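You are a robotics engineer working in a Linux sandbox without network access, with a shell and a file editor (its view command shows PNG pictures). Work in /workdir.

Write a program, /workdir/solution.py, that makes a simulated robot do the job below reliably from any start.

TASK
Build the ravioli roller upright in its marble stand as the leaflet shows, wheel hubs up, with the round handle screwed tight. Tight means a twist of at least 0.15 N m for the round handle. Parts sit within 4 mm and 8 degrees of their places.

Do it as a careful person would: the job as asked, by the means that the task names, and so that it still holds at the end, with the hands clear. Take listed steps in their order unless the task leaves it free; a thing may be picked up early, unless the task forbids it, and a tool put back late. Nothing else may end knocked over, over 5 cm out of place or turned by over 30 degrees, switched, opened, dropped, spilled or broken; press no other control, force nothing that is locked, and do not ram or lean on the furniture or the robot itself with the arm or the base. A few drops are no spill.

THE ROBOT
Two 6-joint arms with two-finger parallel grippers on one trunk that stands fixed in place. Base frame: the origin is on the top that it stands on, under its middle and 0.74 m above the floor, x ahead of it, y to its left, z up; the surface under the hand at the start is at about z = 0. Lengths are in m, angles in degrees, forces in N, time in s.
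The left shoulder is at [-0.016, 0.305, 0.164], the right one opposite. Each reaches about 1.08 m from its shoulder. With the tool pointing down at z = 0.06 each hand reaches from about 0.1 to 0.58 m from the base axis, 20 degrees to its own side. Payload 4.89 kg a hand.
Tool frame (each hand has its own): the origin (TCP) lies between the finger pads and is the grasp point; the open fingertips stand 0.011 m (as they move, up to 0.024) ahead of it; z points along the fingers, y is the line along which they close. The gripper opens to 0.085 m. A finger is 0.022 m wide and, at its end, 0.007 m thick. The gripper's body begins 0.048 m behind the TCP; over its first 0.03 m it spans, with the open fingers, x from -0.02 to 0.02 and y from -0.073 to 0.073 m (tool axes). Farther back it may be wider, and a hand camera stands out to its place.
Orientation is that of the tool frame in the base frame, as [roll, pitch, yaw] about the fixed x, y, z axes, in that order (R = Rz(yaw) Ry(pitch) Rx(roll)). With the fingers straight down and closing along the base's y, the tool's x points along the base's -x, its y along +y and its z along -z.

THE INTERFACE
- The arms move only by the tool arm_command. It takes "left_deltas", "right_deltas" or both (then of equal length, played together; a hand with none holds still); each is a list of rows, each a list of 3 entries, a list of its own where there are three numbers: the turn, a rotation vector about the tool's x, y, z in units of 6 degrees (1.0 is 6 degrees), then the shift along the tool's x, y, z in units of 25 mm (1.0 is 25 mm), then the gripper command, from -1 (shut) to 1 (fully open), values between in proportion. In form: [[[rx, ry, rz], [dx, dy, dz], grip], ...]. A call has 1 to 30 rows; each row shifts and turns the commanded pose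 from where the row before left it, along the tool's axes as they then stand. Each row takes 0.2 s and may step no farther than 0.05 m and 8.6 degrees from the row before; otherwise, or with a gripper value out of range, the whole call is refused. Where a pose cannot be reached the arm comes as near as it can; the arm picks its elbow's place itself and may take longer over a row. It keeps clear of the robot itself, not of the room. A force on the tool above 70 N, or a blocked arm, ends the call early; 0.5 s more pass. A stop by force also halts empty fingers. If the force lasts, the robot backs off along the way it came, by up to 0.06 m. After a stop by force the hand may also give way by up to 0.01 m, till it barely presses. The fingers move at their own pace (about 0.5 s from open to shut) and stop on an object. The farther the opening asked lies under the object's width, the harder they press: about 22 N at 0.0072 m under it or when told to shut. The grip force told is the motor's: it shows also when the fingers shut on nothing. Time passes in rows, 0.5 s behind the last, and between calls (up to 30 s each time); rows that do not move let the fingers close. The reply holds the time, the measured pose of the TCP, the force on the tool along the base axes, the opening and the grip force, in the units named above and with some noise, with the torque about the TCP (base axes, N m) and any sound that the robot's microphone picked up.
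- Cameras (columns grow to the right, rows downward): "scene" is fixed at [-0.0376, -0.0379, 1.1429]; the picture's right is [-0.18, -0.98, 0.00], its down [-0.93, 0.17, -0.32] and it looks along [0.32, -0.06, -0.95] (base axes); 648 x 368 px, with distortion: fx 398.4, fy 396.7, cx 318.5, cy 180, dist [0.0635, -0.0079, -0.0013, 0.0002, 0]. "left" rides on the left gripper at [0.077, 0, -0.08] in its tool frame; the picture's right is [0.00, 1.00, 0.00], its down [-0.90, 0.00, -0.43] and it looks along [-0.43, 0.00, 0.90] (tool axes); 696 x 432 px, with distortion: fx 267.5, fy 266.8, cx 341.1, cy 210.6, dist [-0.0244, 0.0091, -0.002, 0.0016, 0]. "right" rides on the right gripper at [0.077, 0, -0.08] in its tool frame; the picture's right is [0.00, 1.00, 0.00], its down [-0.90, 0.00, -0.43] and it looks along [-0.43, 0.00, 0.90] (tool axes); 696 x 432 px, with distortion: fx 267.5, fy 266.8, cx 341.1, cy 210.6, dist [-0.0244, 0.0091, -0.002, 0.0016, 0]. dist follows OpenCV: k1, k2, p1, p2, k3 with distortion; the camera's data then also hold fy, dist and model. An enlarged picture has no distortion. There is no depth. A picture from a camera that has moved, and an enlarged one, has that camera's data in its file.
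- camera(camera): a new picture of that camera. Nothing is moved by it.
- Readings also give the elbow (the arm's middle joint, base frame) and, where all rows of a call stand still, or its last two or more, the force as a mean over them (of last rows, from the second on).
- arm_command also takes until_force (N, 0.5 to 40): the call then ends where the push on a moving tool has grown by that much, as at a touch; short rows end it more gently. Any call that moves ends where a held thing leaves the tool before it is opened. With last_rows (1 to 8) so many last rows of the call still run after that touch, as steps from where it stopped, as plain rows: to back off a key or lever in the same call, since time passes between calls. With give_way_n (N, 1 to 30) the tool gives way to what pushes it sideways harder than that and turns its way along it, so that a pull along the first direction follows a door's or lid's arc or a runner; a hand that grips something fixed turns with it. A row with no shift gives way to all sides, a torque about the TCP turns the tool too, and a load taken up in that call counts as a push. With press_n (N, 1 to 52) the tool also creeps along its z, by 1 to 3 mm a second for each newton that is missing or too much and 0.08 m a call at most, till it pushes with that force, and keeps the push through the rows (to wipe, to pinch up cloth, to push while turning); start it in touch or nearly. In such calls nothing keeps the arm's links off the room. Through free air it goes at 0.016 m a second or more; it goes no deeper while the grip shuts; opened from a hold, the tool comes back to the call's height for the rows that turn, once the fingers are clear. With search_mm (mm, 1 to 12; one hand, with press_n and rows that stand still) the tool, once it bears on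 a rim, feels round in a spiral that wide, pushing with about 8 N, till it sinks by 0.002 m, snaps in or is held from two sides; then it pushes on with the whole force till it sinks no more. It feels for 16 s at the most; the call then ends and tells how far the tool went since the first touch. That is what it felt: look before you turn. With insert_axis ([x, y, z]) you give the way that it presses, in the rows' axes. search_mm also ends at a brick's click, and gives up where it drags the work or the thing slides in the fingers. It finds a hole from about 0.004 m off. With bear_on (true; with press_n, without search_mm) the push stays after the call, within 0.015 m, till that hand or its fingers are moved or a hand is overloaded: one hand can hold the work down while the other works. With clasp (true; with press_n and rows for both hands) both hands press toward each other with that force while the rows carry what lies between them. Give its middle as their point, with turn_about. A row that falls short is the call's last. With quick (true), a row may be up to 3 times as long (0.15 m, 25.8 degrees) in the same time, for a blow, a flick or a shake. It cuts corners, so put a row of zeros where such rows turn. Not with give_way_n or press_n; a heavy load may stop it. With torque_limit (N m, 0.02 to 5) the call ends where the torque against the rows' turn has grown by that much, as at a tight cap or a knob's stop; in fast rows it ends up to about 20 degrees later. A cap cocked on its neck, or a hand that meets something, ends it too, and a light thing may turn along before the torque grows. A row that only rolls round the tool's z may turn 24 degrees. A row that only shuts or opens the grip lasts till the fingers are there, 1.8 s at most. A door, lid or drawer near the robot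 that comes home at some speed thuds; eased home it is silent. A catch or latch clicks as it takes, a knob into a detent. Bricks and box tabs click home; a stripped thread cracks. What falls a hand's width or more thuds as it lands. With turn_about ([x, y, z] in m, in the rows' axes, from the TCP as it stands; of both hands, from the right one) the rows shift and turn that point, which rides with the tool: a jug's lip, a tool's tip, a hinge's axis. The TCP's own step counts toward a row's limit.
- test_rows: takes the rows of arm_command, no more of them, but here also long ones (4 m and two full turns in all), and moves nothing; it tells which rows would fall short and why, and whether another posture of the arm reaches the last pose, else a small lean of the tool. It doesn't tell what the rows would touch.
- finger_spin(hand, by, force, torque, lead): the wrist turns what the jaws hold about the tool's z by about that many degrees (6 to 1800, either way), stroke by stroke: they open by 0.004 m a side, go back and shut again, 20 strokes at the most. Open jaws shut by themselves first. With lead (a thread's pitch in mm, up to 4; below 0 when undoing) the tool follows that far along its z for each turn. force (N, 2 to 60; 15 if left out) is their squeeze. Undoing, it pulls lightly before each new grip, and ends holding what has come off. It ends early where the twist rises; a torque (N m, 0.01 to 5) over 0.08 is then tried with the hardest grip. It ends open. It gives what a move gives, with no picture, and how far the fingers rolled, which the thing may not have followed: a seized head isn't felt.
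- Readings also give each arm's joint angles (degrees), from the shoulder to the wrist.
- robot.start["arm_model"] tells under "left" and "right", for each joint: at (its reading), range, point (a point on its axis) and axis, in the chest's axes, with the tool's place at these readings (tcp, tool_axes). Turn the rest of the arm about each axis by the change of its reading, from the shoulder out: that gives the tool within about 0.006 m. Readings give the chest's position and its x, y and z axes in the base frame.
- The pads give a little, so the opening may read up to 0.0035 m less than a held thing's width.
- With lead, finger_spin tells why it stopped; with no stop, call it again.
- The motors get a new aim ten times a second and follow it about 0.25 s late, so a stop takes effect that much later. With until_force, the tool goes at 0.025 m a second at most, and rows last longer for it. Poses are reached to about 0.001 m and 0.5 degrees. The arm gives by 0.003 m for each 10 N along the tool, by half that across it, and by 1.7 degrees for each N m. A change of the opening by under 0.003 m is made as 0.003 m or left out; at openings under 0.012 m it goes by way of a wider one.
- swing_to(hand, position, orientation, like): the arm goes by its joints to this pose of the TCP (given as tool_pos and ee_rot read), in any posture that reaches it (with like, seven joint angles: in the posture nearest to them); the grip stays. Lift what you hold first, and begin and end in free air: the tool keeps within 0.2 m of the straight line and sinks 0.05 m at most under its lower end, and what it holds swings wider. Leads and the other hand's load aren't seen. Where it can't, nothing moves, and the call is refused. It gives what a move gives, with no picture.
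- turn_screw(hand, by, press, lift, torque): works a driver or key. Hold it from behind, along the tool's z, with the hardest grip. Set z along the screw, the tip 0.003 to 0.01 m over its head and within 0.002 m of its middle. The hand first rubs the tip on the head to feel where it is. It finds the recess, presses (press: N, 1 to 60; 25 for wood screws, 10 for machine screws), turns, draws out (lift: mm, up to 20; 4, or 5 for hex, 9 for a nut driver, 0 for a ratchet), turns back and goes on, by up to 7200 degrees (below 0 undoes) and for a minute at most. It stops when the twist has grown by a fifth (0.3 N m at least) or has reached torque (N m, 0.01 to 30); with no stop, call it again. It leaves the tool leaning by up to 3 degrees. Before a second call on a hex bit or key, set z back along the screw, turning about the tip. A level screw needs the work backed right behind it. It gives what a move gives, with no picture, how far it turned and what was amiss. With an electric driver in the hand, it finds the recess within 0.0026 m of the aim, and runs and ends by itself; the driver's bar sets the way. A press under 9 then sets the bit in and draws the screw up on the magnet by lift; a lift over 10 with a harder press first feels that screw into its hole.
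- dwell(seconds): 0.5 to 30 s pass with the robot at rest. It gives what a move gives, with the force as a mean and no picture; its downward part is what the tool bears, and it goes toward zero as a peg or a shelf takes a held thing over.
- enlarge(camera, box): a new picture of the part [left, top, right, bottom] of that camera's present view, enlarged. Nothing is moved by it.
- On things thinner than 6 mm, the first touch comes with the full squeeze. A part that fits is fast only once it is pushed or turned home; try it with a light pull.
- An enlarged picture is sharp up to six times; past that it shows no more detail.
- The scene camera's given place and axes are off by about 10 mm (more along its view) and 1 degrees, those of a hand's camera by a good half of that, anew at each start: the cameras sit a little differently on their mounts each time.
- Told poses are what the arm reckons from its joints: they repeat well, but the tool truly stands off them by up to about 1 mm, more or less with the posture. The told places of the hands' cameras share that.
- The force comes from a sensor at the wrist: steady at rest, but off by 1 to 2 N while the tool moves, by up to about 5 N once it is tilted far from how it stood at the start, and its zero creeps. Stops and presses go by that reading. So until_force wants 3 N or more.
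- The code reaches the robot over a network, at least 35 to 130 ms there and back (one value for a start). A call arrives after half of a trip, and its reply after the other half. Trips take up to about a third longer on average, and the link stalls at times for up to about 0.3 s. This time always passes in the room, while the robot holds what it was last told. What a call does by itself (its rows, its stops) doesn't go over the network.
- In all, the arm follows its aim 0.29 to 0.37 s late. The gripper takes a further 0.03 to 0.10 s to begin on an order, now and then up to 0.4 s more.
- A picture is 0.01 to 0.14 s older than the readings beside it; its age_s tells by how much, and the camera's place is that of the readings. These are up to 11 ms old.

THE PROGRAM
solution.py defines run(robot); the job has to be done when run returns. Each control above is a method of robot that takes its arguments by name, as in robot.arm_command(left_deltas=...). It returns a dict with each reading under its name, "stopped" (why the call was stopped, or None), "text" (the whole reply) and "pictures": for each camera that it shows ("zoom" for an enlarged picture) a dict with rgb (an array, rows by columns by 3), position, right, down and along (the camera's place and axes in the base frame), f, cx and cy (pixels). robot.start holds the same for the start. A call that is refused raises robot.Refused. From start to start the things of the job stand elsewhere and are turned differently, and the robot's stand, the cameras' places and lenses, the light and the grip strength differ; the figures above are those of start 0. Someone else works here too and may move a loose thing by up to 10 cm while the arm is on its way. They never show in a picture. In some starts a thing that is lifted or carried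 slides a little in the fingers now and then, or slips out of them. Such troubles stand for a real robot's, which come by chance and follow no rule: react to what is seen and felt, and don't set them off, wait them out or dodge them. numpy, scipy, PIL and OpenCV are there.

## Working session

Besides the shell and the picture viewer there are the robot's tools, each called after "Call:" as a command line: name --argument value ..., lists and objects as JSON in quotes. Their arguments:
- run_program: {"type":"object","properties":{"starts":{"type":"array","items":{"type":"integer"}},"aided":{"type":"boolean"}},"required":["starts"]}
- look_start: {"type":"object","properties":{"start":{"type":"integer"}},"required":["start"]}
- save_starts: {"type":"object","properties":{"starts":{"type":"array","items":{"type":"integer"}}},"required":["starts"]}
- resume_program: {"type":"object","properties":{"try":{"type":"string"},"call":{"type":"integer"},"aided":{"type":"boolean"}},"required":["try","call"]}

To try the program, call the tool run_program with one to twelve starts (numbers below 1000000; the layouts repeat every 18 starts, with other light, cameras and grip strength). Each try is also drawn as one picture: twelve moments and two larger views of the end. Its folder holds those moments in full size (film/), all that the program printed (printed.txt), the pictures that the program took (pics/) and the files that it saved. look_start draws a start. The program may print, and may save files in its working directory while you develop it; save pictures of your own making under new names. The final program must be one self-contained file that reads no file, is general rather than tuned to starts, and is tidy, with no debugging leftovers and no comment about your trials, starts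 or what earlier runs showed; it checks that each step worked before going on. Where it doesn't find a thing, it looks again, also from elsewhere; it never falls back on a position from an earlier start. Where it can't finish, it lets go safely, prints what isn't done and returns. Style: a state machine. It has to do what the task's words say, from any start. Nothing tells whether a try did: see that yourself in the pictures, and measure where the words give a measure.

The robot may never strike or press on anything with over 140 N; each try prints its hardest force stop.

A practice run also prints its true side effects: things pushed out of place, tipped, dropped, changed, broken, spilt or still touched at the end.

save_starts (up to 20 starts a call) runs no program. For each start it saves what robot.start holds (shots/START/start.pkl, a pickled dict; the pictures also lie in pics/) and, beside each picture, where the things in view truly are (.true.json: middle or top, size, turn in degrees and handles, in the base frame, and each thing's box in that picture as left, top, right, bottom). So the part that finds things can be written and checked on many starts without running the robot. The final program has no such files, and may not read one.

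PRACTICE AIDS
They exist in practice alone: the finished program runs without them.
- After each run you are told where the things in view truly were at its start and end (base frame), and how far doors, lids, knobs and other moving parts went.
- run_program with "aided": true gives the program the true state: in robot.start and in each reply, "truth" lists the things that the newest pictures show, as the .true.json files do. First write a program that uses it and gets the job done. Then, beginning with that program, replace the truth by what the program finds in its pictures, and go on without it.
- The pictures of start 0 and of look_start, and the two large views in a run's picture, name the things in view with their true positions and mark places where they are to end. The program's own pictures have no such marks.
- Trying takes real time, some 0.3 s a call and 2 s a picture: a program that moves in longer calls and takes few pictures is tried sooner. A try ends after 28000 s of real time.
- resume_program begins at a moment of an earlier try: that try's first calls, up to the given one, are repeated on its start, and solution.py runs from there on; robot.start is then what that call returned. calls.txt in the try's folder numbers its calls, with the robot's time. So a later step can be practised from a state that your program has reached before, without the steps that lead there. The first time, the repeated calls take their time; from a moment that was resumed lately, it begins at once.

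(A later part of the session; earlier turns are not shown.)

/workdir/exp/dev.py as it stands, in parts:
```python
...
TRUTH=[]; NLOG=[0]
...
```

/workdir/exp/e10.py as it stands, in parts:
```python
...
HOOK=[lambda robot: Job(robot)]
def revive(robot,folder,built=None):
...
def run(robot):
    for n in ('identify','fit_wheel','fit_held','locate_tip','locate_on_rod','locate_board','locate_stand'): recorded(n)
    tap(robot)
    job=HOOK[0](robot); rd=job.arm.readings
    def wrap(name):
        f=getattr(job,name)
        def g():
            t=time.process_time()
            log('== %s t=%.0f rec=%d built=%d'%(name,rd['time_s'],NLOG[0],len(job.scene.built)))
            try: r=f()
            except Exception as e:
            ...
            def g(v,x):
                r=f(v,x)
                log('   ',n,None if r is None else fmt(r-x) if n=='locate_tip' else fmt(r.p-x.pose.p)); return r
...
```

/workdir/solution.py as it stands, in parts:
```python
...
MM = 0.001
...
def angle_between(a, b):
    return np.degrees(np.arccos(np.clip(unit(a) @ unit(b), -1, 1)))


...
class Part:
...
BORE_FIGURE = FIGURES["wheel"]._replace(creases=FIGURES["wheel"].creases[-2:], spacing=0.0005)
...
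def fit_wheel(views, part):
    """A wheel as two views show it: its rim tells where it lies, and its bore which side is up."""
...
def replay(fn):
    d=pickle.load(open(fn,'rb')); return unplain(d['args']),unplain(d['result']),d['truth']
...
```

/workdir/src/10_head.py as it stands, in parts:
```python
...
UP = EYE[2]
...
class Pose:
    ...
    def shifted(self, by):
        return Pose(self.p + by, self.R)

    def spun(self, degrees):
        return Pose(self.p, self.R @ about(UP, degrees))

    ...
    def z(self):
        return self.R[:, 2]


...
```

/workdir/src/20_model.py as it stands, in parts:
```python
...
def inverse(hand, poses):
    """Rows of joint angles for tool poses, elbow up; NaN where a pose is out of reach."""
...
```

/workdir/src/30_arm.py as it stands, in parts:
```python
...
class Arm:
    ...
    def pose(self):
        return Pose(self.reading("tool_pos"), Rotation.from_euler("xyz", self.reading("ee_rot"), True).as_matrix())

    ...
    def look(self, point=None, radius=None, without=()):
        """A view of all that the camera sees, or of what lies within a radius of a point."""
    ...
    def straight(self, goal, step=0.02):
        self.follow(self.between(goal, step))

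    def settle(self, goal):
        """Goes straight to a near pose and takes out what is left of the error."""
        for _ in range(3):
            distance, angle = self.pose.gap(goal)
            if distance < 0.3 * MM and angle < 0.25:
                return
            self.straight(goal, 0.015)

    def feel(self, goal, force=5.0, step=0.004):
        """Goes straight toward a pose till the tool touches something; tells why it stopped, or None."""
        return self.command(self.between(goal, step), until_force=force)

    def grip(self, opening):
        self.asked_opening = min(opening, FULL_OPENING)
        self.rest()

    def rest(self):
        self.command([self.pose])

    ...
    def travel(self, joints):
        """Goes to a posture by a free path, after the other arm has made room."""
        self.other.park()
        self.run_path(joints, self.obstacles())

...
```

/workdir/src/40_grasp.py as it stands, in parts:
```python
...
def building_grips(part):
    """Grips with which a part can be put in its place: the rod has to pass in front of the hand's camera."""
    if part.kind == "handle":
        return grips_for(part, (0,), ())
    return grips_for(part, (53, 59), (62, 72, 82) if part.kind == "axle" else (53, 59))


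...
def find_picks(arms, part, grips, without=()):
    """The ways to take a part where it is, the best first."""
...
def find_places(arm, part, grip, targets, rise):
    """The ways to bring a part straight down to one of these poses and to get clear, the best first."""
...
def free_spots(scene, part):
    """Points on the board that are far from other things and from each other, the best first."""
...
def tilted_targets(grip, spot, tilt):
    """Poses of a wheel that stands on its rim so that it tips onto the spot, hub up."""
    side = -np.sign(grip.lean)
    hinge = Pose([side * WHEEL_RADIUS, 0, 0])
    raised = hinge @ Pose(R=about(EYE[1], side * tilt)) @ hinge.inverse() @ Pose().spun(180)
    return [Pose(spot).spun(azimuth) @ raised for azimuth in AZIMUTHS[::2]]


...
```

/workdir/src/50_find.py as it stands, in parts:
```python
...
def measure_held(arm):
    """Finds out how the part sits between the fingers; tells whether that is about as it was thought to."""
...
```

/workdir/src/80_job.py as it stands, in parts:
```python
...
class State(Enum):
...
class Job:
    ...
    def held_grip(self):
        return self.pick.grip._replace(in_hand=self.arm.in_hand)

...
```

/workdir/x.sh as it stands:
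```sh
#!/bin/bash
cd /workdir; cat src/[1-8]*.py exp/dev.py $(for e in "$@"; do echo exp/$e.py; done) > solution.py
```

```bash
cd /workdir && grep -m2 "== choose\|== approach" runs/025_start3/log.txt; grep " 11[5-9]\.[0-9] s\| 12[0-2]\.[0-9] s" runs/025_start3/calls.txt | tr '\n' ';'
cat > exp/e11.py <<'E'
def hook(robot):
    job=revive(robot,'025_start3',0); sc=job.scene; sc.unchecked=[]
    todo=[74]
    def choose():
        if not todo: return State.FINISH
        w=[p for p in sc.loose if p.kind=='wheel' and p.pose.z[2]>.99][0]
        job.pick=find_picks(job.arms,w,building_grips(w))[0]; job.spot=True
        return State.APPROACH
    def set_down():
        arm=job.arm; tilt=todo.pop(); part=arm.held; g=job.held_grip()
        pl=[p for spot in free_spots(sc,part) for s in (-1,1) for p in find_places(arm,part,g,[t.spun(k) for t in tilted_targets(g._replace(lean=s),spot,tilt) for k in (0,180)],.045)][0]
        arm.travel(pl.joints); measure_held(arm); tool=pl.target@arm.in_hand.inverse()
        arm.settle(tool.shifted(UP*.02)); arm.feel(tool.shifted(-UP*.004),4,.003)
        arm.grip(.085); arm.held=None; arm.rest(); arm.straight(arm.pose.shifted(pl.way_out)); job.spot=None
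        arm.look(); print([t for t in TRUTH if np.linalg.norm(np.array(t['centre'])-pl.target.p)<.06])
        return State.FINISH
    job.choose=choose; job.set_down=set_down
    job.raise_hands=lambda: State.CHOOSE
    return job
HOOK[0]=hook
E
./x.sh e10 e11
```

```text
== choose t=120 rec=15 built=0
== approach t=120 rec=15 built=0
70 115.2 s arm_command;71 118.7 s arm_command;72 119.6 s arm_command;73 119.7 s enlarge;74 119.9 s enlarge;75 121.5 s arm_command;
```

Call:
resume_program --try "025_start3" --call 74 --aided true

```text
start 3: the program crashed; ended at 120 s after 2 calls; force stops 0; side effects: none; picture: runs/027_start3/film.png
truly, at the start (base frame, m): marble stand middle [0.245, 0.0, 0.032], turned -90.0 degrees; axle middle [0.4, -0.12, 0.023], turned 83.0 degrees; fluted wheel middle [0.126, -0.084, 0.007], turned 98.0 degrees; long spacer middle [0.12, 0.073, 0.015], turned -177.0 degrees; fluted wheel middle [0.152, 0.215, 0.018], turned -19.0 degrees; short spacer middle [0.178, -0.167, 0.02], turned -32.0 degrees; fluted wheel middle [0.304, 0.152, 0.019], turned -146.0 degrees; short spacer middle [0.446, 0.079, 0.02], turned -59.0 degrees; fluted wheel middle [0.28, 0.254, 0.019], turned -39.0 degrees; long spacer middle [0.375, 0.103, 0.027], turned -162.0 degrees; fluted wheel middle [0.406, 0.197, 0.019], turned -75.0 degrees; round handle middle [0.225, -0.225, 0.025], turned 87.0 degrees; ravioli roller leaflet middle [0.58, 0.25, 0.133], turned -90.0 degrees; green t-shirt middle [0.583, -0.141, 0.032], its own corners (two of the hem, then the upper outer ends) [[0.504, -0.145, 0.001], [0.576, -0.137, 0.001], [0.632, -0.239, 0.001], [0.528, -0.064, 0.001]], the middle of its top edge [0.667, -0.163, 0.005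], 21% lying open; ravioli roller board middle [0.305, 0.0, 0.012], turned -90.0 degrees
truly, at the end (base frame, m): marble stand middle [0.245, 0.0, 0.032], turned -90.0 degrees; axle middle [0.4, -0.12, 0.023], turned 83.0 degrees; fluted wheel middle [0.126, -0.084, 0.007], turned 98.0 degrees; long spacer middle [0.12, 0.073, 0.015], turned -177.0 degrees; fluted wheel middle [0.152, 0.215, 0.018], turned -19.0 degrees; short spacer middle [0.178, -0.167, 0.02], turned -32.0 degrees; fluted wheel middle [0.304, 0.152, 0.019], turned -146.0 degrees; short spacer middle [0.446, 0.079, 0.02], turned -59.0 degrees; fluted wheel middle [0.28, 0.254, 0.019], turned -39.0 degrees; long spacer middle [0.375, 0.103, 0.027], turned -162.0 degrees; fluted wheel middle [0.406, 0.197, 0.019], turned -75.0 degrees; round handle middle [0.225, -0.225, 0.025], turned 87.0 degrees; green t-shirt middle [0.583, -0.141, 0.032], its own corners (two of the hem, then the upper outer ends) [[0.504, -0.145, 0.001], [0.576, -0.137, 0.001], [0.632, -0.239, 0.001], [0.528, -0.064, 0.001]], the middle of its top edge [0.667, -0.163, 0.005], 21% lying open; ravioli roller board middle [0.305, 0.0, 0.012], turned -90.0 degrees
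Traceback (most recent call last):
  File "solution.py", line 2074, in run
    job.run()
    ~~~~~~~^^
  File "solution.py", line 1535, in run
    state = getattr(self, state.name.lower())()
  File "solution.py", line 2043, in g
    p=job.pick; log('   ',p.arm.hand,true_of(p.part) if TRUTH and name=='approach' else p.part.kind,fmt(p.part.middle,0),'lean',p.grip.lean,'cost %.1f'%p.cost,'spot',job.spot and fmt(job.spot.target.p,0))
                                                                                                                                                                                       ^^^^^^^^^^^^^^^
AttributeError: 'bool' object has no attribute 'target'
```

```bash
cd /workdir && sed -i 's/job.spot=True/job.spot=Place(Pose(),0,0,0)/' exp/e11.py && ./x.sh e10 e11
```

```text
(no output)
```

Call:
resume_program --try "025_start3" --call 74 --aided true

```text
start 3: the program crashed; ended at 120 s after 2 calls; force stops 0; side effects: none; picture: runs/028_start3/film.png
truly, at the start (base frame, m): marble stand middle [0.245, 0.0, 0.032], turned -90.0 degrees; axle middle [0.4, -0.12, 0.023], turned 83.0 degrees; fluted wheel middle [0.126, -0.084, 0.007], turned 98.0 degrees; long spacer middle [0.12, 0.073, 0.015], turned -177.0 degrees; fluted wheel middle [0.152, 0.215, 0.018], turned -19.0 degrees; short spacer middle [0.178, -0.167, 0.02], turned -32.0 degrees; fluted wheel middle [0.304, 0.152, 0.019], turned -146.0 degrees; short spacer middle [0.446, 0.079, 0.02], turned -59.0 degrees; fluted wheel middle [0.28, 0.254, 0.019], turned -39.0 degrees; long spacer middle [0.375, 0.103, 0.027], turned -162.0 degrees; fluted wheel middle [0.406, 0.197, 0.019], turned -75.0 degrees; round handle middle [0.225, -0.225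, 0.025], turned 87.0 degrees; ravioli roller leaflet middle [0.58, 0.25, 0.133], turned -90.0 degrees; green t-shirt middle [0.583, -0.141, 0.032], its own corners (two of the hem, then the upper outer ends) [[0.504, -0.145, 0.001], [0.576, -0.137, 0.001], [0.632, -0.239, 0.001], [0.528, -0.064, 0.001]], the middle of its top edge [0.667, -0.163, 0.005], 21% lying open; ravioli roller board middle [0.305, 0.0, 0.012], turned -90.0 degrees
truly, at the end (base frame, m): marble stand middle [0.245, 0.0, 0.032], turned -90.0 degrees; axle middle [0.4, -0.12, 0.023], turned 83.0 degrees; fluted wheel middle [0.126, -0.084, 0.007], turned 98.0 degrees; long spacer middle [0.12, 0.073, 0.015], turned -177.0 degrees; fluted wheel middle [0.152, 0.215, 0.018], turned -19.0 degrees; short spacer middle [0.178, -0.167, 0.02], turned -32.0 degrees; fluted wheel middle [0.304, 0.152, 0.019], turned -146.0 degrees; short spacer middle [0.446, 0.079, 0.02], turned -59.0 degrees; fluted wheel middle [0.28, 0.254, 0.019], turned -39.0 degrees; long spacer middle [0.375, 0.103, 0.027], turned -162.0 degrees; fluted wheel middle [0.406, 0.197, 0.019], turned -75.0 degrees; round handle middle [0.225, -0.225, 0.025], turned 87.0 degrees; green t-shirt middle [0.583, -0.141, 0.032], its own corners (two of the hem, then the upper outer ends) [[0.504, -0.145, 0.001], [0.576, -0.137, 0.001], [0.632, -0.239, 0.001], [0.528, -0.064, 0.001]], the middle of its top edge [0.667, -0.163, 0.005], 21% lying open; ravioli roller board middle [0.305, 0.0, 0.012], turned -90.0 degrees
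Traceback (most recent call last):
  File "solution.py", line 2074, in run
    job.run()
    ~~~~~~~^^
  File "solution.py", line 1535, in run
    state = getattr(self, state.name.lower())()
  File "solution.py", line 2044, in g
    if name=='choose': pickle.dump(plain(job.scene),open('rec/%03d_scene.pk'%NLOG[0],'wb'))
                                                    ~~~~^^^^^^^^^^^^^^^^^^^^^^^^^^^^^^^^^^
FileNotFoundError: [Errno 2] No such file or directory: 'rec/000_scene.pk'
```

```bash
cd /workdir && sed -i "s/^    tap(robot)$/    tap(robot); os.makedirs('rec',exist_ok=True)/" exp/e10.py && ./x.sh e10 e11
```

```text
(no output)
```

Call:
resume_program --try "025_start3" --call 74 --aided true

```text
start 3: the program ran to its end; ended at 168 s after 35 calls; force stops 0; side effects: none; picture: runs/029_start3/film.png
truly, at the start (base frame, m): marble stand middle [0.245, 0.0, 0.032], turned -90.0 degrees; axle middle [0.4, -0.12, 0.023], turned 83.0 degrees; fluted wheel middle [0.126, -0.084, 0.007], turned 98.0 degrees; long spacer middle [0.12, 0.073, 0.015], turned -177.0 degrees; fluted wheel middle [0.152, 0.215, 0.018], turned -19.0 degrees; short spacer middle [0.178, -0.167, 0.02], turned -32.0 degrees; fluted wheel middle [0.304, 0.152, 0.019], turned -146.0 degrees; short spacer middle [0.446, 0.079, 0.02], turned -59.0 degrees; fluted wheel middle [0.28, 0.254, 0.019], turned -39.0 degrees; long spacer middle [0.375, 0.103, 0.027], turned -162.0 degrees; fluted wheel middle [0.406, 0.197, 0.019], turned -75.0 degrees; round handle middle [0.225, -0.225, 0.025], turned 87.0 degrees; ravioli roller leaflet middle [0.58, 0.25, 0.133], turned -90.0 degrees; green t-shirt middle [0.583, -0.141, 0.032], its own corners (two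 of the hem, then the upper outer ends) [[0.504, -0.145, 0.001], [0.576, -0.137, 0.001], [0.632, -0.239, 0.001], [0.528, -0.064, 0.001]], the middle of its top edge [0.667, -0.163, 0.005], 21% lying open; ravioli roller board middle [0.305, 0.0, 0.012], turned -90.0 degrees
truly, at the end (base frame, m): marble stand middle [0.245, 0.0, 0.032], turned -90.0 degrees; axle middle [0.401, -0.114, 0.023], turned 92.0 degrees; fluted wheel middle [0.126, -0.084, 0.007], turned 98.0 degrees; long spacer middle [0.12, 0.073, 0.015], turned -177.0 degrees; fluted wheel middle [0.152, 0.215, 0.018], turned -19.0 degrees; short spacer middle [0.178, -0.167, 0.02], turned -32.0 degrees; fluted wheel middle [0.304, 0.152, 0.019], turned -146.0 degrees; short spacer middle [0.446, 0.079, 0.02], turned -59.0 degrees; fluted wheel middle [0.28, 0.254, 0.019], turned -39.0 degrees; long spacer middle [0.375, 0.103, 0.027], turned -162.0 degrees; fluted wheel middle [0.379, -0.103, 0.027], turned 121.0 degrees; round handle middle [0.225, -0.225, 0.025], turned 87.0 degrees
[{'name': 'axle', 'centre': [0.401, -0.114, 0.023], 'size': [0.022, 0.022, 0.24], 'yaw': 92.0, 'tilt': 90, 'foot_top_z': [0.012, 0.034]}, {'name': 'fluted wheel', 'centre': [0.379, -0.103, 0.027], 'size': [0.056, 0.056, 0.013], 'yaw': 121.0, 'tilt': 18, 'foot_top_z': [0.009, 0.045]}]
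Not done: still to be fitted are axle, fluted wheel, long spacer, fluted wheel, short spacer, fluted wheel, short spacer, fluted wheel, long spacer, fluted wheel, round handle.
```

```bash
cd /workdir && cat > /tmp/f.py <<'E'
import sys,glob; sys.path.insert(0,'/workdir')
import solution as S
from solution import *
L=[]; f0=S.edge_scores
def es(v,fig,pose,*a):
    r=f0(v,fig,pose,*a)
    if fig is BORE_FIGURE: L.append((r.max(),pose))
    return r
S.edge_scores=es
E1=[];E2=[]
for f in sorted(glob.glob('runs/02[3-6]_*/rec/*fit_wheel.pkl')):
    a,r,T=replay(f); L.clear(); r=fit_wheel(*a); two=Part('wheel',max(L,key=lambda x:x[0])[1])
    T=[t for t in T if t['name']=='fluted wheel']
    if not T: continue
    t=min(T,key=lambda t:np.linalg.norm(np.array(t['centre'])-r.middle))
    if np.linalg.norm(np.array(t['centre'])-r.middle)>.02: continue
    e=lambda p:[*((p.middle-t['centre'])/MM),angle_between(p.pose.z,UP)-t['tilt']]
    E1.append(e(r)); E2.append(e(two))
    if max(np.abs(E1[-1][:3]))>1.5 or abs(E1[-1][3])>3 or max(np.abs(E2[-1][:3]))>2 or abs(E2[-1][3])>3.5: print(f[5:15],f[-17:-14],t['tilt'],np.round(E1[-1],1),np.round(E2[-1],1),'%.2f %.2f'%(L[0][0],L[1][0]))
print(len(E1)); print(np.mean(E1,0).round(2),np.std(E1,0).round(2)); print(np.mean(E2,0).round(2),np.std(E2,0).round(2))
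E
python /tmp/f.py
```

```text
023_start1 047 22 [-0.2 -0.3  1.6 -0.4] [-0.  -0.3  0.8 -1.1] 0.89 0.18
024_start2 042 19 [-0.1 -0.1  1.8 -0.2] [ 0.1 -0.2  0.4 -1.1] 0.90 0.17
025_start1 060 180 [  -0.3    0.2    3.9 -172. ] [-0.3  0.7  1.3 -0.4] 0.82 0.83
121
[ 0.01  0.03 -0.3  -1.49] [ 0.37  0.33  0.6  15.57]
[0.14 0.   0.05 0.92] [0.4  0.37 0.48 0.87]
```

```bash
cd /workdir; ls; wc -l src/*.py; cat x.sh
```

```text
exp
pics
runs
shots
solution.py
src
start0
tools
v
x.sh
  122 src/10_head.py
  354 src/20_model.py
  251 src/25_view.py
  151 src/30_arm.py
  246 src/40_grasp.py
  350 src/50_find.py
  459 src/80_job.py
 1933 total
#!/bin/bash
cd /workdir; cat src/[1-8]*.py exp/dev.py $(for e in "$@"; do echo exp/$e.py; done) > solution.py
```

```bash
cd /workdir; cat src/10_head.py src/20_model.py
```

```text
"""Builds the ravioli roller upright in its marble stand.

The hand cameras find the parts and are calibrated on the marble's pattern. Wheels and spacers
are held with the hand leaning, so that the rod passes in front of it and each can be carried
down to its seat. A part that can't be taken that way where it lies is first set on a free spot.
Every move is checked against a model of the robot and of the things around it.
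"""
import itertools
from collections import Counter, namedtuple
from contextlib import suppress
from enum import Enum, auto
from functools import cached_property

import cv2
import numpy as np
from scipy.optimize import least_squares
from scipy.spatial.transform import Rotation

MM = 0.001
EYE = np.eye(3)
UP = EYE[2]
HANDS = ("left", "right")
SIDE = {"left": 1, "right": -1}

# The parts. A part's frame has its origin in the middle of its foot and z along its axis.
Shape = namedtuple("Shape", "name height width hue")
SHAPES = {
    "axle": Shape("axle", 0.240, 0.022, 0.47),
    "wheel": Shape("fluted wheel", 0.013, 0.020, 0.78),
    "long": Shape("long spacer", 0.030, 0.025, 0.62),
    "short": Shape("short spacer", 0.016, 0.025, 0.47),
    "handle": Shape("round handle", 0.070, 0.026, 0.47),
}
LEAFLET = ("axle", "wheel", "long", "wheel", "short", "wheel", "short", "wheel", "long", "wheel", "handle")
AXLE_WOOD = 0.072
WHEEL_RADIUS = 0.028
RIM_HEIGHT = 0.0018
ROD_RADIUS = 0.004
BORE_RADIUS = 0.0045
THREAD_PITCH_MM = 1.25
BOARD_HALF = np.array([0.15, 0.31])
BOARD_TOP = 0.012
STAND_HALF = 0.068
STAND_TOP = BOARD_TOP + 0.040
SOCKET_FLOOR = STAND_TOP - 0.028
TIP_HEIGHT = SOCKET_FLOOR + SHAPES["axle"].height


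class Setback(Exception):
    """A step did not work; the state machine decides how to go on."""


# ---------------------------------------------------------------- frames

def unit(v):
    v = np.asarray(v, float)
    return v / np.linalg.norm(v, axis=-1, keepdims=True)


def turn(rotation_vector):
    return Rotation.from_rotvec(rotation_vector).as_matrix()


def turn_of(matrix):
    return Rotation.from_matrix(matrix).as_rotvec()


def about(axis, degrees):
    return turn(np.asarray(axis, float) * np.radians(degrees))


def angle_between(a, b):
    return np.degrees(np.arccos(np.clip(unit(a) @ unit(b), -1, 1)))


def axes_along(z):
    """Axes whose third one is z, with the first one as near to straight up as it can be."""
    z = unit(z)
    x = UP if abs(z[2]) < 0.7 else EYE[0]
    x = unit(x - z * (x @ z))
    return np.column_stack([x, np.cross(z, x), z])


class Pose:
    def __init__(self, p=(0, 0, 0), R=EYE):
        self.p, self.R = np.array(p, float), np.array(R, float)

    def __matmul__(self, other):
        return Pose(self.p + self.R @ other.p, self.R @ other.R)

    def inverse(self):
        return Pose(-self.R.T @ self.p, self.R.T)

    def apply(self, points):
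        return np.asarray(points) @ self.R.T + self.p

    def local(self, points):
        return (np.asarray(points) - self.p) @ self.R

    def shifted(self, by):
        return Pose(self.p + by, self.R)

    def spun(self, degrees):
        return Pose(self.p, self.R @ about(UP, degrees))

    def toward(self, other, share):
        return Pose(self.p + (other.p - self.p) * share, self.R @ turn(turn_of(self.R.T @ other.R) * share))

    def gap(self, other):
        """Distance and angle in degrees to another pose."""
        return np.linalg.norm(other.p - self.p), np.degrees(np.linalg.norm(turn_of(self.R.T @ other.R)))

    @property
    def z(self):
        return self.R[:, 2]


def tool_axes(azimuth, lean):
    """The tool pointing down with its camera toward the azimuth, then leaning so that the camera rises."""
    return about(UP, azimuth) @ np.diag([1.0, -1.0, -1.0]) @ about(EYE[1], lean)


# ---------------------------------------------------------------- the robot's shape

UPPER_ARM, FOREARM, WRIST_OFFSET, WRIST_LINK, TOOL_LENGTH = 0.425, 0.392, 0.134, 0.100, 0.242
JOINT_LOW = np.array([-160.0, -85.0, 15.0, -58.0, 18.0, -170.0])
JOINT_HIGH = np.array([160.0, 100.0, 160.0, 255.0, 162.0, 170.0])
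CAMERA_MOUNT = Pose([0.077, 0, -0.08], np.column_stack([[0, 1, 0], unit([-0.9026, 0, -0.4305]),
                                                        unit([-0.4305, 0, 0.9026])]))
FULL_OPENING = 0.085


def arm_base(hand):
    return np.array([0.06, 0.42 * SIDE[hand], 0.164])


def forward(hand, joints):
    """For rows of joint angles: TCP places, tool axes and the links as capsules (end, end, radius)."""
    side, base = SIDE[hand], arm_base(hand)
    q = np.radians(np.atleast_2d(joints)).T[:, :, None]
    out = EYE[0] * np.cos(q[0]) - side * EYE[1] * np.sin(q[0])
    across = np.cross(UP, out)
    inner = -side * across
    link = [out * np.sin(a) + UP * np.cos(a) for a in (q[1], q[1] + q[2], q[1] + q[2] - q[3] + np.pi / 2)]
    elbow = base + UPPER_ARM * link[0]
    wrist = elbow + FOREARM * link[1]
    centre = wrist + WRIST_OFFSET * inner + WRIST_LINK * link[2]
    z = inner * np.cos(q[4]) - np.cross(link[2], across) * np.sin(q[4])
    x = -link[2] * np.cos(q[5]) + side * np.cross(z, link[2]) * np.sin(q[5])
    shoulder = base + 0 * out
    capsules = [(shoulder - 0.12 * UP, shoulder + 0.02 * UP, 0.085),
                (shoulder, shoulder + 0.158 * inner, 0.075),
                (shoulder + 0.138 * inner, elbow + 0.138 * inner, 0.055),
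                (elbow + 0.02 * inner, elbow + 0.147 * inner, 0.060),
                (elbow + 0.007 * inner, wrist + 0.007 * inner, 0.042),
                (wrist - 0.013 * inner, wrist + 0.127 * inner, 0.043),
                (centre - 0.112 * link[2], centre + 0.010 * link[2], 0.043),
                (centre - 0.020 * z, centre + 0.080 * z, 0.043)]
    return centre + TOOL_LENGTH * z, np.stack([x, np.cross(z, x), z], -1), capsules


def tool_pose(hand, joints):
    p, R, _ = forward(hand, joints)
    return Pose(p[0], R[0])


def inverse(hand, poses):
    """Rows of joint angles for tool poses, elbow up; NaN where a pose is out of reach."""
    side = SIDE[hand]
    R = np.array([pose.R for pose in poses])
    x, z = R[:, :, 0], R[:, :, 2]
    centre = np.array([pose.p for pose in poses]) - TOOL_LENGTH * z - arm_base(hand)

    def dot(a, b):
        return (a * b).sum(-1)

    with np.errstate(invalid="ignore", divide="ignore"):
        heading = np.arctan2(centre[:, 1], centre[:, 0]) + side * np.arcsin(WRIST_OFFSET / np.hypot(*centre.T[:2]))
        out = np.column_stack([np.cos(heading), np.sin(heading), 0 * heading])
        across = np.cross(UP, out)
        link = unit(np.cross(z, across))
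        wrist = centre - WRIST_LINK * link
        reach, height = dot(wrist, out), wrist[:, 2]
        bend = np.arccos((reach ** 2 + height ** 2 - UPPER_ARM ** 2 - FOREARM ** 2) / (2 * UPPER_ARM * FOREARM))
        lift = np.arctan2(reach, height) - np.arctan2(FOREARM * np.sin(bend), UPPER_ARM + FOREARM * np.cos(bend))
        pitch = lift + bend + np.pi / 2 - np.arctan2(dot(link, out), link[:, 2])
        q = np.degrees(np.column_stack([-side * heading, lift, bend, (pitch + 1.3) % (2 * np.pi) - 1.3,
                                        np.arccos(-side * dot(z, across)),
                                        -side * np.arctan2(dot(np.cross(-link, x), z), dot(-link, x))]))
        q[~((q >= JOINT_LOW) & (q <= JOINT_HIGH)).all(1)] = np.nan
    return q


def fingertip(opening):
    """How far the fingertips stand ahead of the TCP."""
    return 0.024 - 0.057 + np.sqrt(0.057 ** 2 - (opening / 2 - 0.0064) ** 2)


def hand_spheres(opening):
    """The hand as rows of x, y, z, radius and the room that each sphere is to be given."""
    half, tip = opening / 2 / MM, fingertip(opening) / MM
    outer, inner = np.array([half + 24, tip - 49]), np.array([half + 6.5, tip - 43])
    finger = [(x, half + y, tip, 0, 0) for x in (-11, 0, 11) for y in (0, 7)]
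    finger += [(x, half + 3.5, tip - z, 3.5, 0) for x in (-8, 0, 8) for z in (3.5, 10, 17, 25, 33)]
    finger += [(0, half + 7, tip - z, 8, 0) for z in (12, 22, 32)]
    for x in (-8, 8):
        finger += [(x, *inner, 8, 2), (x, *outer, 9, 2), (x, *(inner + (13, -67)) / 2, 11, 2)]
        finger += [(x, *(outer + ((64, -68) - outer) * t), 11, 2) for t in (0.5, 1)]
    rows = finger + [(x, -y, z, r, room) for x, y, z, r, room in finger]
    rows += [(0, y, -68, 20, 2) for y in (-22, 0, 22)]
    rows += [(-43, y, z, 13, 3) for y in (-7, 7) for z in (-74, -94)]
    rows += [(-54, y, z, 0, 3) for y in (-14, 14) for z in (-63, -104)]
    rows += [(0, 0, z, 41, 4) for z in (-105, -130)]
    rows += [(79, 0, -82, 21, 2), (50, 0, -99, 10, 2)]
    return np.array(rows, float) * MM


class Solid:
    """A box or a cylinder along z, with rounded edges; a cylinder of no radius is a capsule."""

    def __init__(self, pose, half, rounding=0.0):
        self.pose, self.half, self.rounding = pose, np.array(half, float), rounding
        extent = self.half if len(half) == 3 else self.half[[0, 0, 1]]
        self.reach = np.abs(pose.R) @ extent + rounding

    @classmethod
    def capsule(cls, a, b, radius):
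        a, b = np.ravel(a), np.ravel(b)
        return cls(Pose((a + b) / 2, axes_along(b - a)), (0, np.linalg.norm(b - a) / 2), radius)

    def distance(self, points):
        p = np.abs(self.pose.local(points))
        if len(self.half) == 2:
            p = np.stack([np.hypot(p[..., 0], p[..., 1]), p[..., 2]], -1)
        p -= self.half
        return np.linalg.norm(np.maximum(p, 0), axis=-1) + np.minimum(p.max(-1), 0) - self.rounding

    def hides(self, points, eye, margin):
        """Which points lie behind the solid, made smaller by the margin, as seen from the eye."""
        start = self.pose.local(points)
        way = self.pose.local(eye) - start + 1e-12
        half = self.half + self.rounding - margin
        if len(half) == 3:
            ends = (np.array([-half, half])[:, None] - start) / way
        else:
            square, lead = (way[:, :2] ** 2).sum(1), (start * way)[:, :2].sum(1)
            root = np.sqrt(np.maximum(lead ** 2 - square * ((start[:, :2] ** 2).sum(1) - half[0] ** 2), 0))
            ends = np.array([np.column_stack([(end * root - lead) / square, (end * half[1] - start[:, 2]) / way[:, 2]])
                             for end in (-1, 1)])
        return np.maximum(ends.min(0).max(1), 0) < np.minimum(ends.max(0).min(1), 1)


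def link_solids(hand, joints):
    return [Solid.capsule(*capsule) for capsule in forward(hand, joints)[2]]


def arm_solids(hand, joints):
    tool = tool_pose(hand, joints)
    return link_solids(hand, joints) + [Solid(tool @ Pose([0.02, 0, -0.10]), (0.08, 0.04, 0.045)),
                                        Solid(tool @ Pose([0, 0, -0.03]), (0.02, 0.075, 0.054))]


def gripper_solids(tool, opening):
    """The gripper as its own camera sees it, a little larger than it is."""
    half, tip = opening / 2 / MM, fingertip(opening) / MM
    bars = [((half + 3.5, tip + 2), (half + 3.5, tip - 40), 13, 5.5),
            ((half + 10, tip - 4), (half + 14, tip - 50), 15, 9),
            ((half + 7, tip - 38), (13, -67), 21, 7),
            ((half + 22, tip - 42), (64, -68), 16, 12),
            ((20, -48), (20, -100), 24, 24)]
    solids = []
    for (a, b, width, thickness), side in itertools.product(bars, (-1, 1)):
        a, b = (np.array([0, y * side, z]) * MM for y, z in (a, b))
        along = unit(b - a)
        solids.append(Solid(tool @ Pose((a + b) / 2, np.column_stack([EYE[0], np.cross(along, EYE[0]), along])),
                            (width * MM, thickness * MM, np.linalg.norm(b - a) / 2)))
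    return solids


POST = [Solid(Pose([-0.002, 0, 0.04]), (0.052, 0.04)),
        Solid(Pose([-0.03, 0, 0.098]), (0.104, 0.032, 0.016)),
        Solid.capsule([-0.007, 0, 0.1], [-0.23, 0, 1.1], 0.03)]


# ---------------------------------------------------------------- what stands around

class Part:
    def __init__(self, kind, pose):
        self.kind, self.shape, self.pose = kind, SHAPES[kind], pose

    @property
    def middle(self):
        return self.pose.apply([0, 0, (AXLE_WOOD if self.kind == "axle" else self.shape.height) / 2])

    def solids(self):
        def piece(low, high, *across):
            return Solid(self.pose @ Pose([0, 0, (low + high) / 2]), (*across, (high - low) / 2))

        half, height = self.shape.width / 2, self.shape.height
        if self.kind == "axle":
            return [piece(0, AXLE_WOOD, half, half), piece(AXLE_WOOD, height, ROD_RADIUS)]
        if self.kind == "wheel":
            return [piece(0, 0.0035, WHEEL_RADIUS), piece(0, height, half)]
        return [piece(0, height, half)]

    def spheres(self):
        """The part in its own frame, in the form of hand_spheres."""
        half, height = self.shape.width / 2, self.shape.height
        if self.kind == "wheel":
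            rows = [(0.02 * np.cos(a), 0.02 * np.sin(a), 0.004, 0.01) for a in np.arange(8) * np.pi / 4]
        elif self.kind == "axle":
            rows = [(0, 0, z, 0.016 if z < AXLE_WOOD else 0.008) for z in np.arange(0.01, height, 0.015)]
        else:
            rows = [(0, 0, z, half * 1.2) for z in np.arange(0.007, height, 0.008)]
        return np.column_stack([rows, np.zeros(len(rows))])


class Scene:
    """What is known of the things on the table."""

    def __init__(self):
        self.board = None
        self.stand = None
        self.surveyed = False
        self.loose = []
        self.built = []
        self.unchecked = []         # a part that was let go on the roller and is not yet known to sit right
        self.clutter = []
        self.floors = [Solid(Pose([0.3, 0, -0.5]), (2, 2, 0.5))]

    def set_board(self, pose):
        self.board = pose
        self.floors[1:] = [Solid(pose, (*BOARD_HALF, BOARD_TOP))]

    def set_stand(self, pose):
        self.stand = pose
        for part in self.built:
            part.pose = pose.shifted(UP * part.pose.p[2])

    def seat(self):
        """Where the foot of the next part is to sit."""
        heights = [AXLE_WOOD if part.kind == "axle" else part.shape.height for part in self.built]
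        return self.stand.shifted(UP * (SOCKET_FLOOR + sum(heights)))

    def zones(self):
        """Where the arms keep out: beyond the work space, and around the wall, the leaflet and the cloths."""
        zones = [Solid(Pose([-0.9, 0, 0]), (0.5, 2, 2))]
        zones += [Solid(Pose([0, 1.38 * side, 0]), (2, 0.5, 2)) for side in (-1, 1)]
        if self.board is None:
            return zones + [Solid(Pose([x, 0, 0]), (0.5, 2, z)) for x, z in ((0.85, 0.27), (1.12, 2))]
        slope = about(EYE[1], -55)
        far, end = BOARD_HALF
        return zones + [
            Solid(self.board @ Pose([0.865, 0, 0]), (0.5, 2, 2)),
            Solid(self.board @ Pose([far + 0.012, 0.255, 0], slope) @ Pose([0.17, 0, -0.1]), (0.175, 0.29, 0.1)),
            Solid(self.board @ Pose([far + 0.14, -0.14, 0]), (0.005, 0.025, 0.02), 0.09),
            Solid(self.board @ Pose([0.1, -end - 0.24, 0]), (0.15, 0.12, 0.04), 0.04)]

    def things(self, without=()):
        solids = list(POST)
        if self.stand is not None and self.stand not in without:
            solids.append(Solid(self.stand, (STAND_HALF, STAND_HALF, STAND_TOP)))
        for part in self.loose + self.built + self.unchecked:
            if part not in without:
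                solids += part.solids()
        return solids

    def solids(self, without=()):
        unseen = [] if self.surveyed else [Solid(Pose(), (2, 2, 0.08))]
        return self.floors + self.zones() + self.things(without) + self.clutter + unseen

    def support(self, points):
        """Height of the surface under points."""
        on_board = (np.abs(self.board.local(points)[..., :2]) < BOARD_HALF).all(-1)
        on_stand = (np.abs(self.stand.local(points)[..., :2]) < STAND_HALF).all(-1)
        return np.maximum(on_board * BOARD_TOP, on_stand * STAND_TOP)


ARM_ROOM = 0.010
ENOUGH_ROOM = 0.030


def arm_spheres(capsules):
    """Spheres along the capsules: their centres by posture, their radii and their links' numbers."""
    centres, radii, links = [], [], []
    for number, (a, b, radius) in enumerate(capsules):
        count = int(np.linalg.norm(a[0] - b[0]) / 0.04) + 2
        centres += [a + (b - a) * t for t in np.linspace(0, 1, count)]
        radii += [radius] * count
        links += [number] * count
    return np.stack(centres, 1), np.array(radii), np.array(links)


def clearance(hand, joints, spheres, solids):
    """The least spare room of each posture, with these spheres on the tool; below zero it is not safe."""
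    joints = np.atleast_2d(joints)
    result = np.full(len(joints), -1.0)
    valid = ~np.isnan(joints).any(1)
    if not valid.any():
        return result
    p, R, capsules = forward(hand, joints[valid])
    centres, radii, links = arm_spheres(capsules)
    moving = links >= 2
    points = np.concatenate([centres[:, moving], np.einsum("nij,kj->nki", R, spheres[:, :3]) + p[:, None]], 1)
    radii = np.concatenate([radii[moving] + ARM_ROOM, spheres[:, 3] + spheres[:, 4]])
    links = np.concatenate([links[moving], np.full(len(spheres), len(capsules))])
    room = np.full(points.shape[:2], ENOUGH_ROOM)
    for solid in solids:
        near = (np.abs(points - solid.pose.p) < solid.reach + (radii + ENOUGH_ROOM)[:, None]).all(-1)
        if near.any():
            room[near] = np.minimum(room[near], solid.distance(points[near]) - radii[np.nonzero(near)[1]])
    for number, first in ((0, 5), (1, 5), (2, 5), (4, 8)):
        a, b, radius = capsules[number]
        offset, span = points[:, links >= first] - a[:, None], (b - a)[:, None]
        share = np.clip((offset * span).sum(-1) / (span * span).sum(-1), 0, 1)
        gap = np.linalg.norm(offset - share[..., None] * span, axis=-1) - radius - radii[links >= first] - 0.004
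        room[:, links >= first] = np.minimum(room[:, links >= first], gap)
    result[valid] = room.min(1)
    return result


# ---------------------------------------------------------------- paths

TRAVEL_ROOM = 0.012
JOINT_LEVER = np.array([1.0, 1.0, 0.8, 0.5, 0.45, 0.2])


def joint_distance(a, b):
    return np.linalg.norm((np.asarray(a) - b) * JOINT_LEVER, axis=-1)


def plan_path(hand, start, goal, spheres, solids, rng):
    """Corners of a free path in joint space, or None."""
    at_ends = clearance(hand, [start, goal], spheres, solids)

    def free(a, b):
        steps = np.linspace(a, b, int(joint_distance(a, b) / 1.2) + 2)
        wanted = np.minimum.reduce([np.full(len(steps), TRAVEL_ROOM)] + [
            room - MM + joint_distance(steps, end) * 0.0006 for end, room in zip((start, goal), at_ends)])
        return all((clearance(hand, steps[k], spheres, solids) >= wanted[k]).all()
                   for k in (slice(4, None, 8), slice(None)) if len(steps[k]))

    def shortened(path):
        kept = [0]
        while kept[-1] < len(path) - 1:
            kept.append(next(k for k in range(len(path) - 1, kept[-1], -1)
                             if k == kept[-1] + 1 or free(path[kept[-1]], path[k])))
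        return [path[k] for k in kept]

    if free(start, goal):
        return [start, goal]
    ends = [tool_pose(hand, q) for q in (start, goal)]
    for height in (0.16, 0.24, 0.32, 0.40):
        raised = inverse(hand, [pose.shifted(UP * max(height - pose.p[2], 0.01)) for pose in ends])
        path = [start, *raised[~np.isnan(raised).any(1)], goal]
        if all(free(a, b) for a, b in zip(path, path[1:])):
            return shortened(path)

    low = np.maximum(np.minimum(start, goal) - (35, 45, 45, 50, 45, 50), JOINT_LOW)
    high = np.minimum(np.maximum(start, goal) + (35, 20, 25, 50, 45, 50), JOINT_HIGH)
    trees = ([[start]], [[goal]])
    for attempt in range(500):
        grown, other = trees[attempt % 2], trees[1 - attempt % 2]
        aim = rng.uniform(low, high)
        branch = min(grown, key=lambda path: joint_distance(path[-1], aim))
        new = branch[-1] + (aim - branch[-1]) * min(1, rng.uniform(6, 30) / joint_distance(branch[-1], aim))
        if not free(branch[-1], new):
            continue
        grown.append(branch + [new])
        meeting = min(other, key=lambda path: joint_distance(path[-1], new))
        if free(new, meeting[-1]):
            path = grown[-1] + meeting[::-1]
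            return shortened(path if attempt % 2 == 0 else path[::-1])
    return None
```

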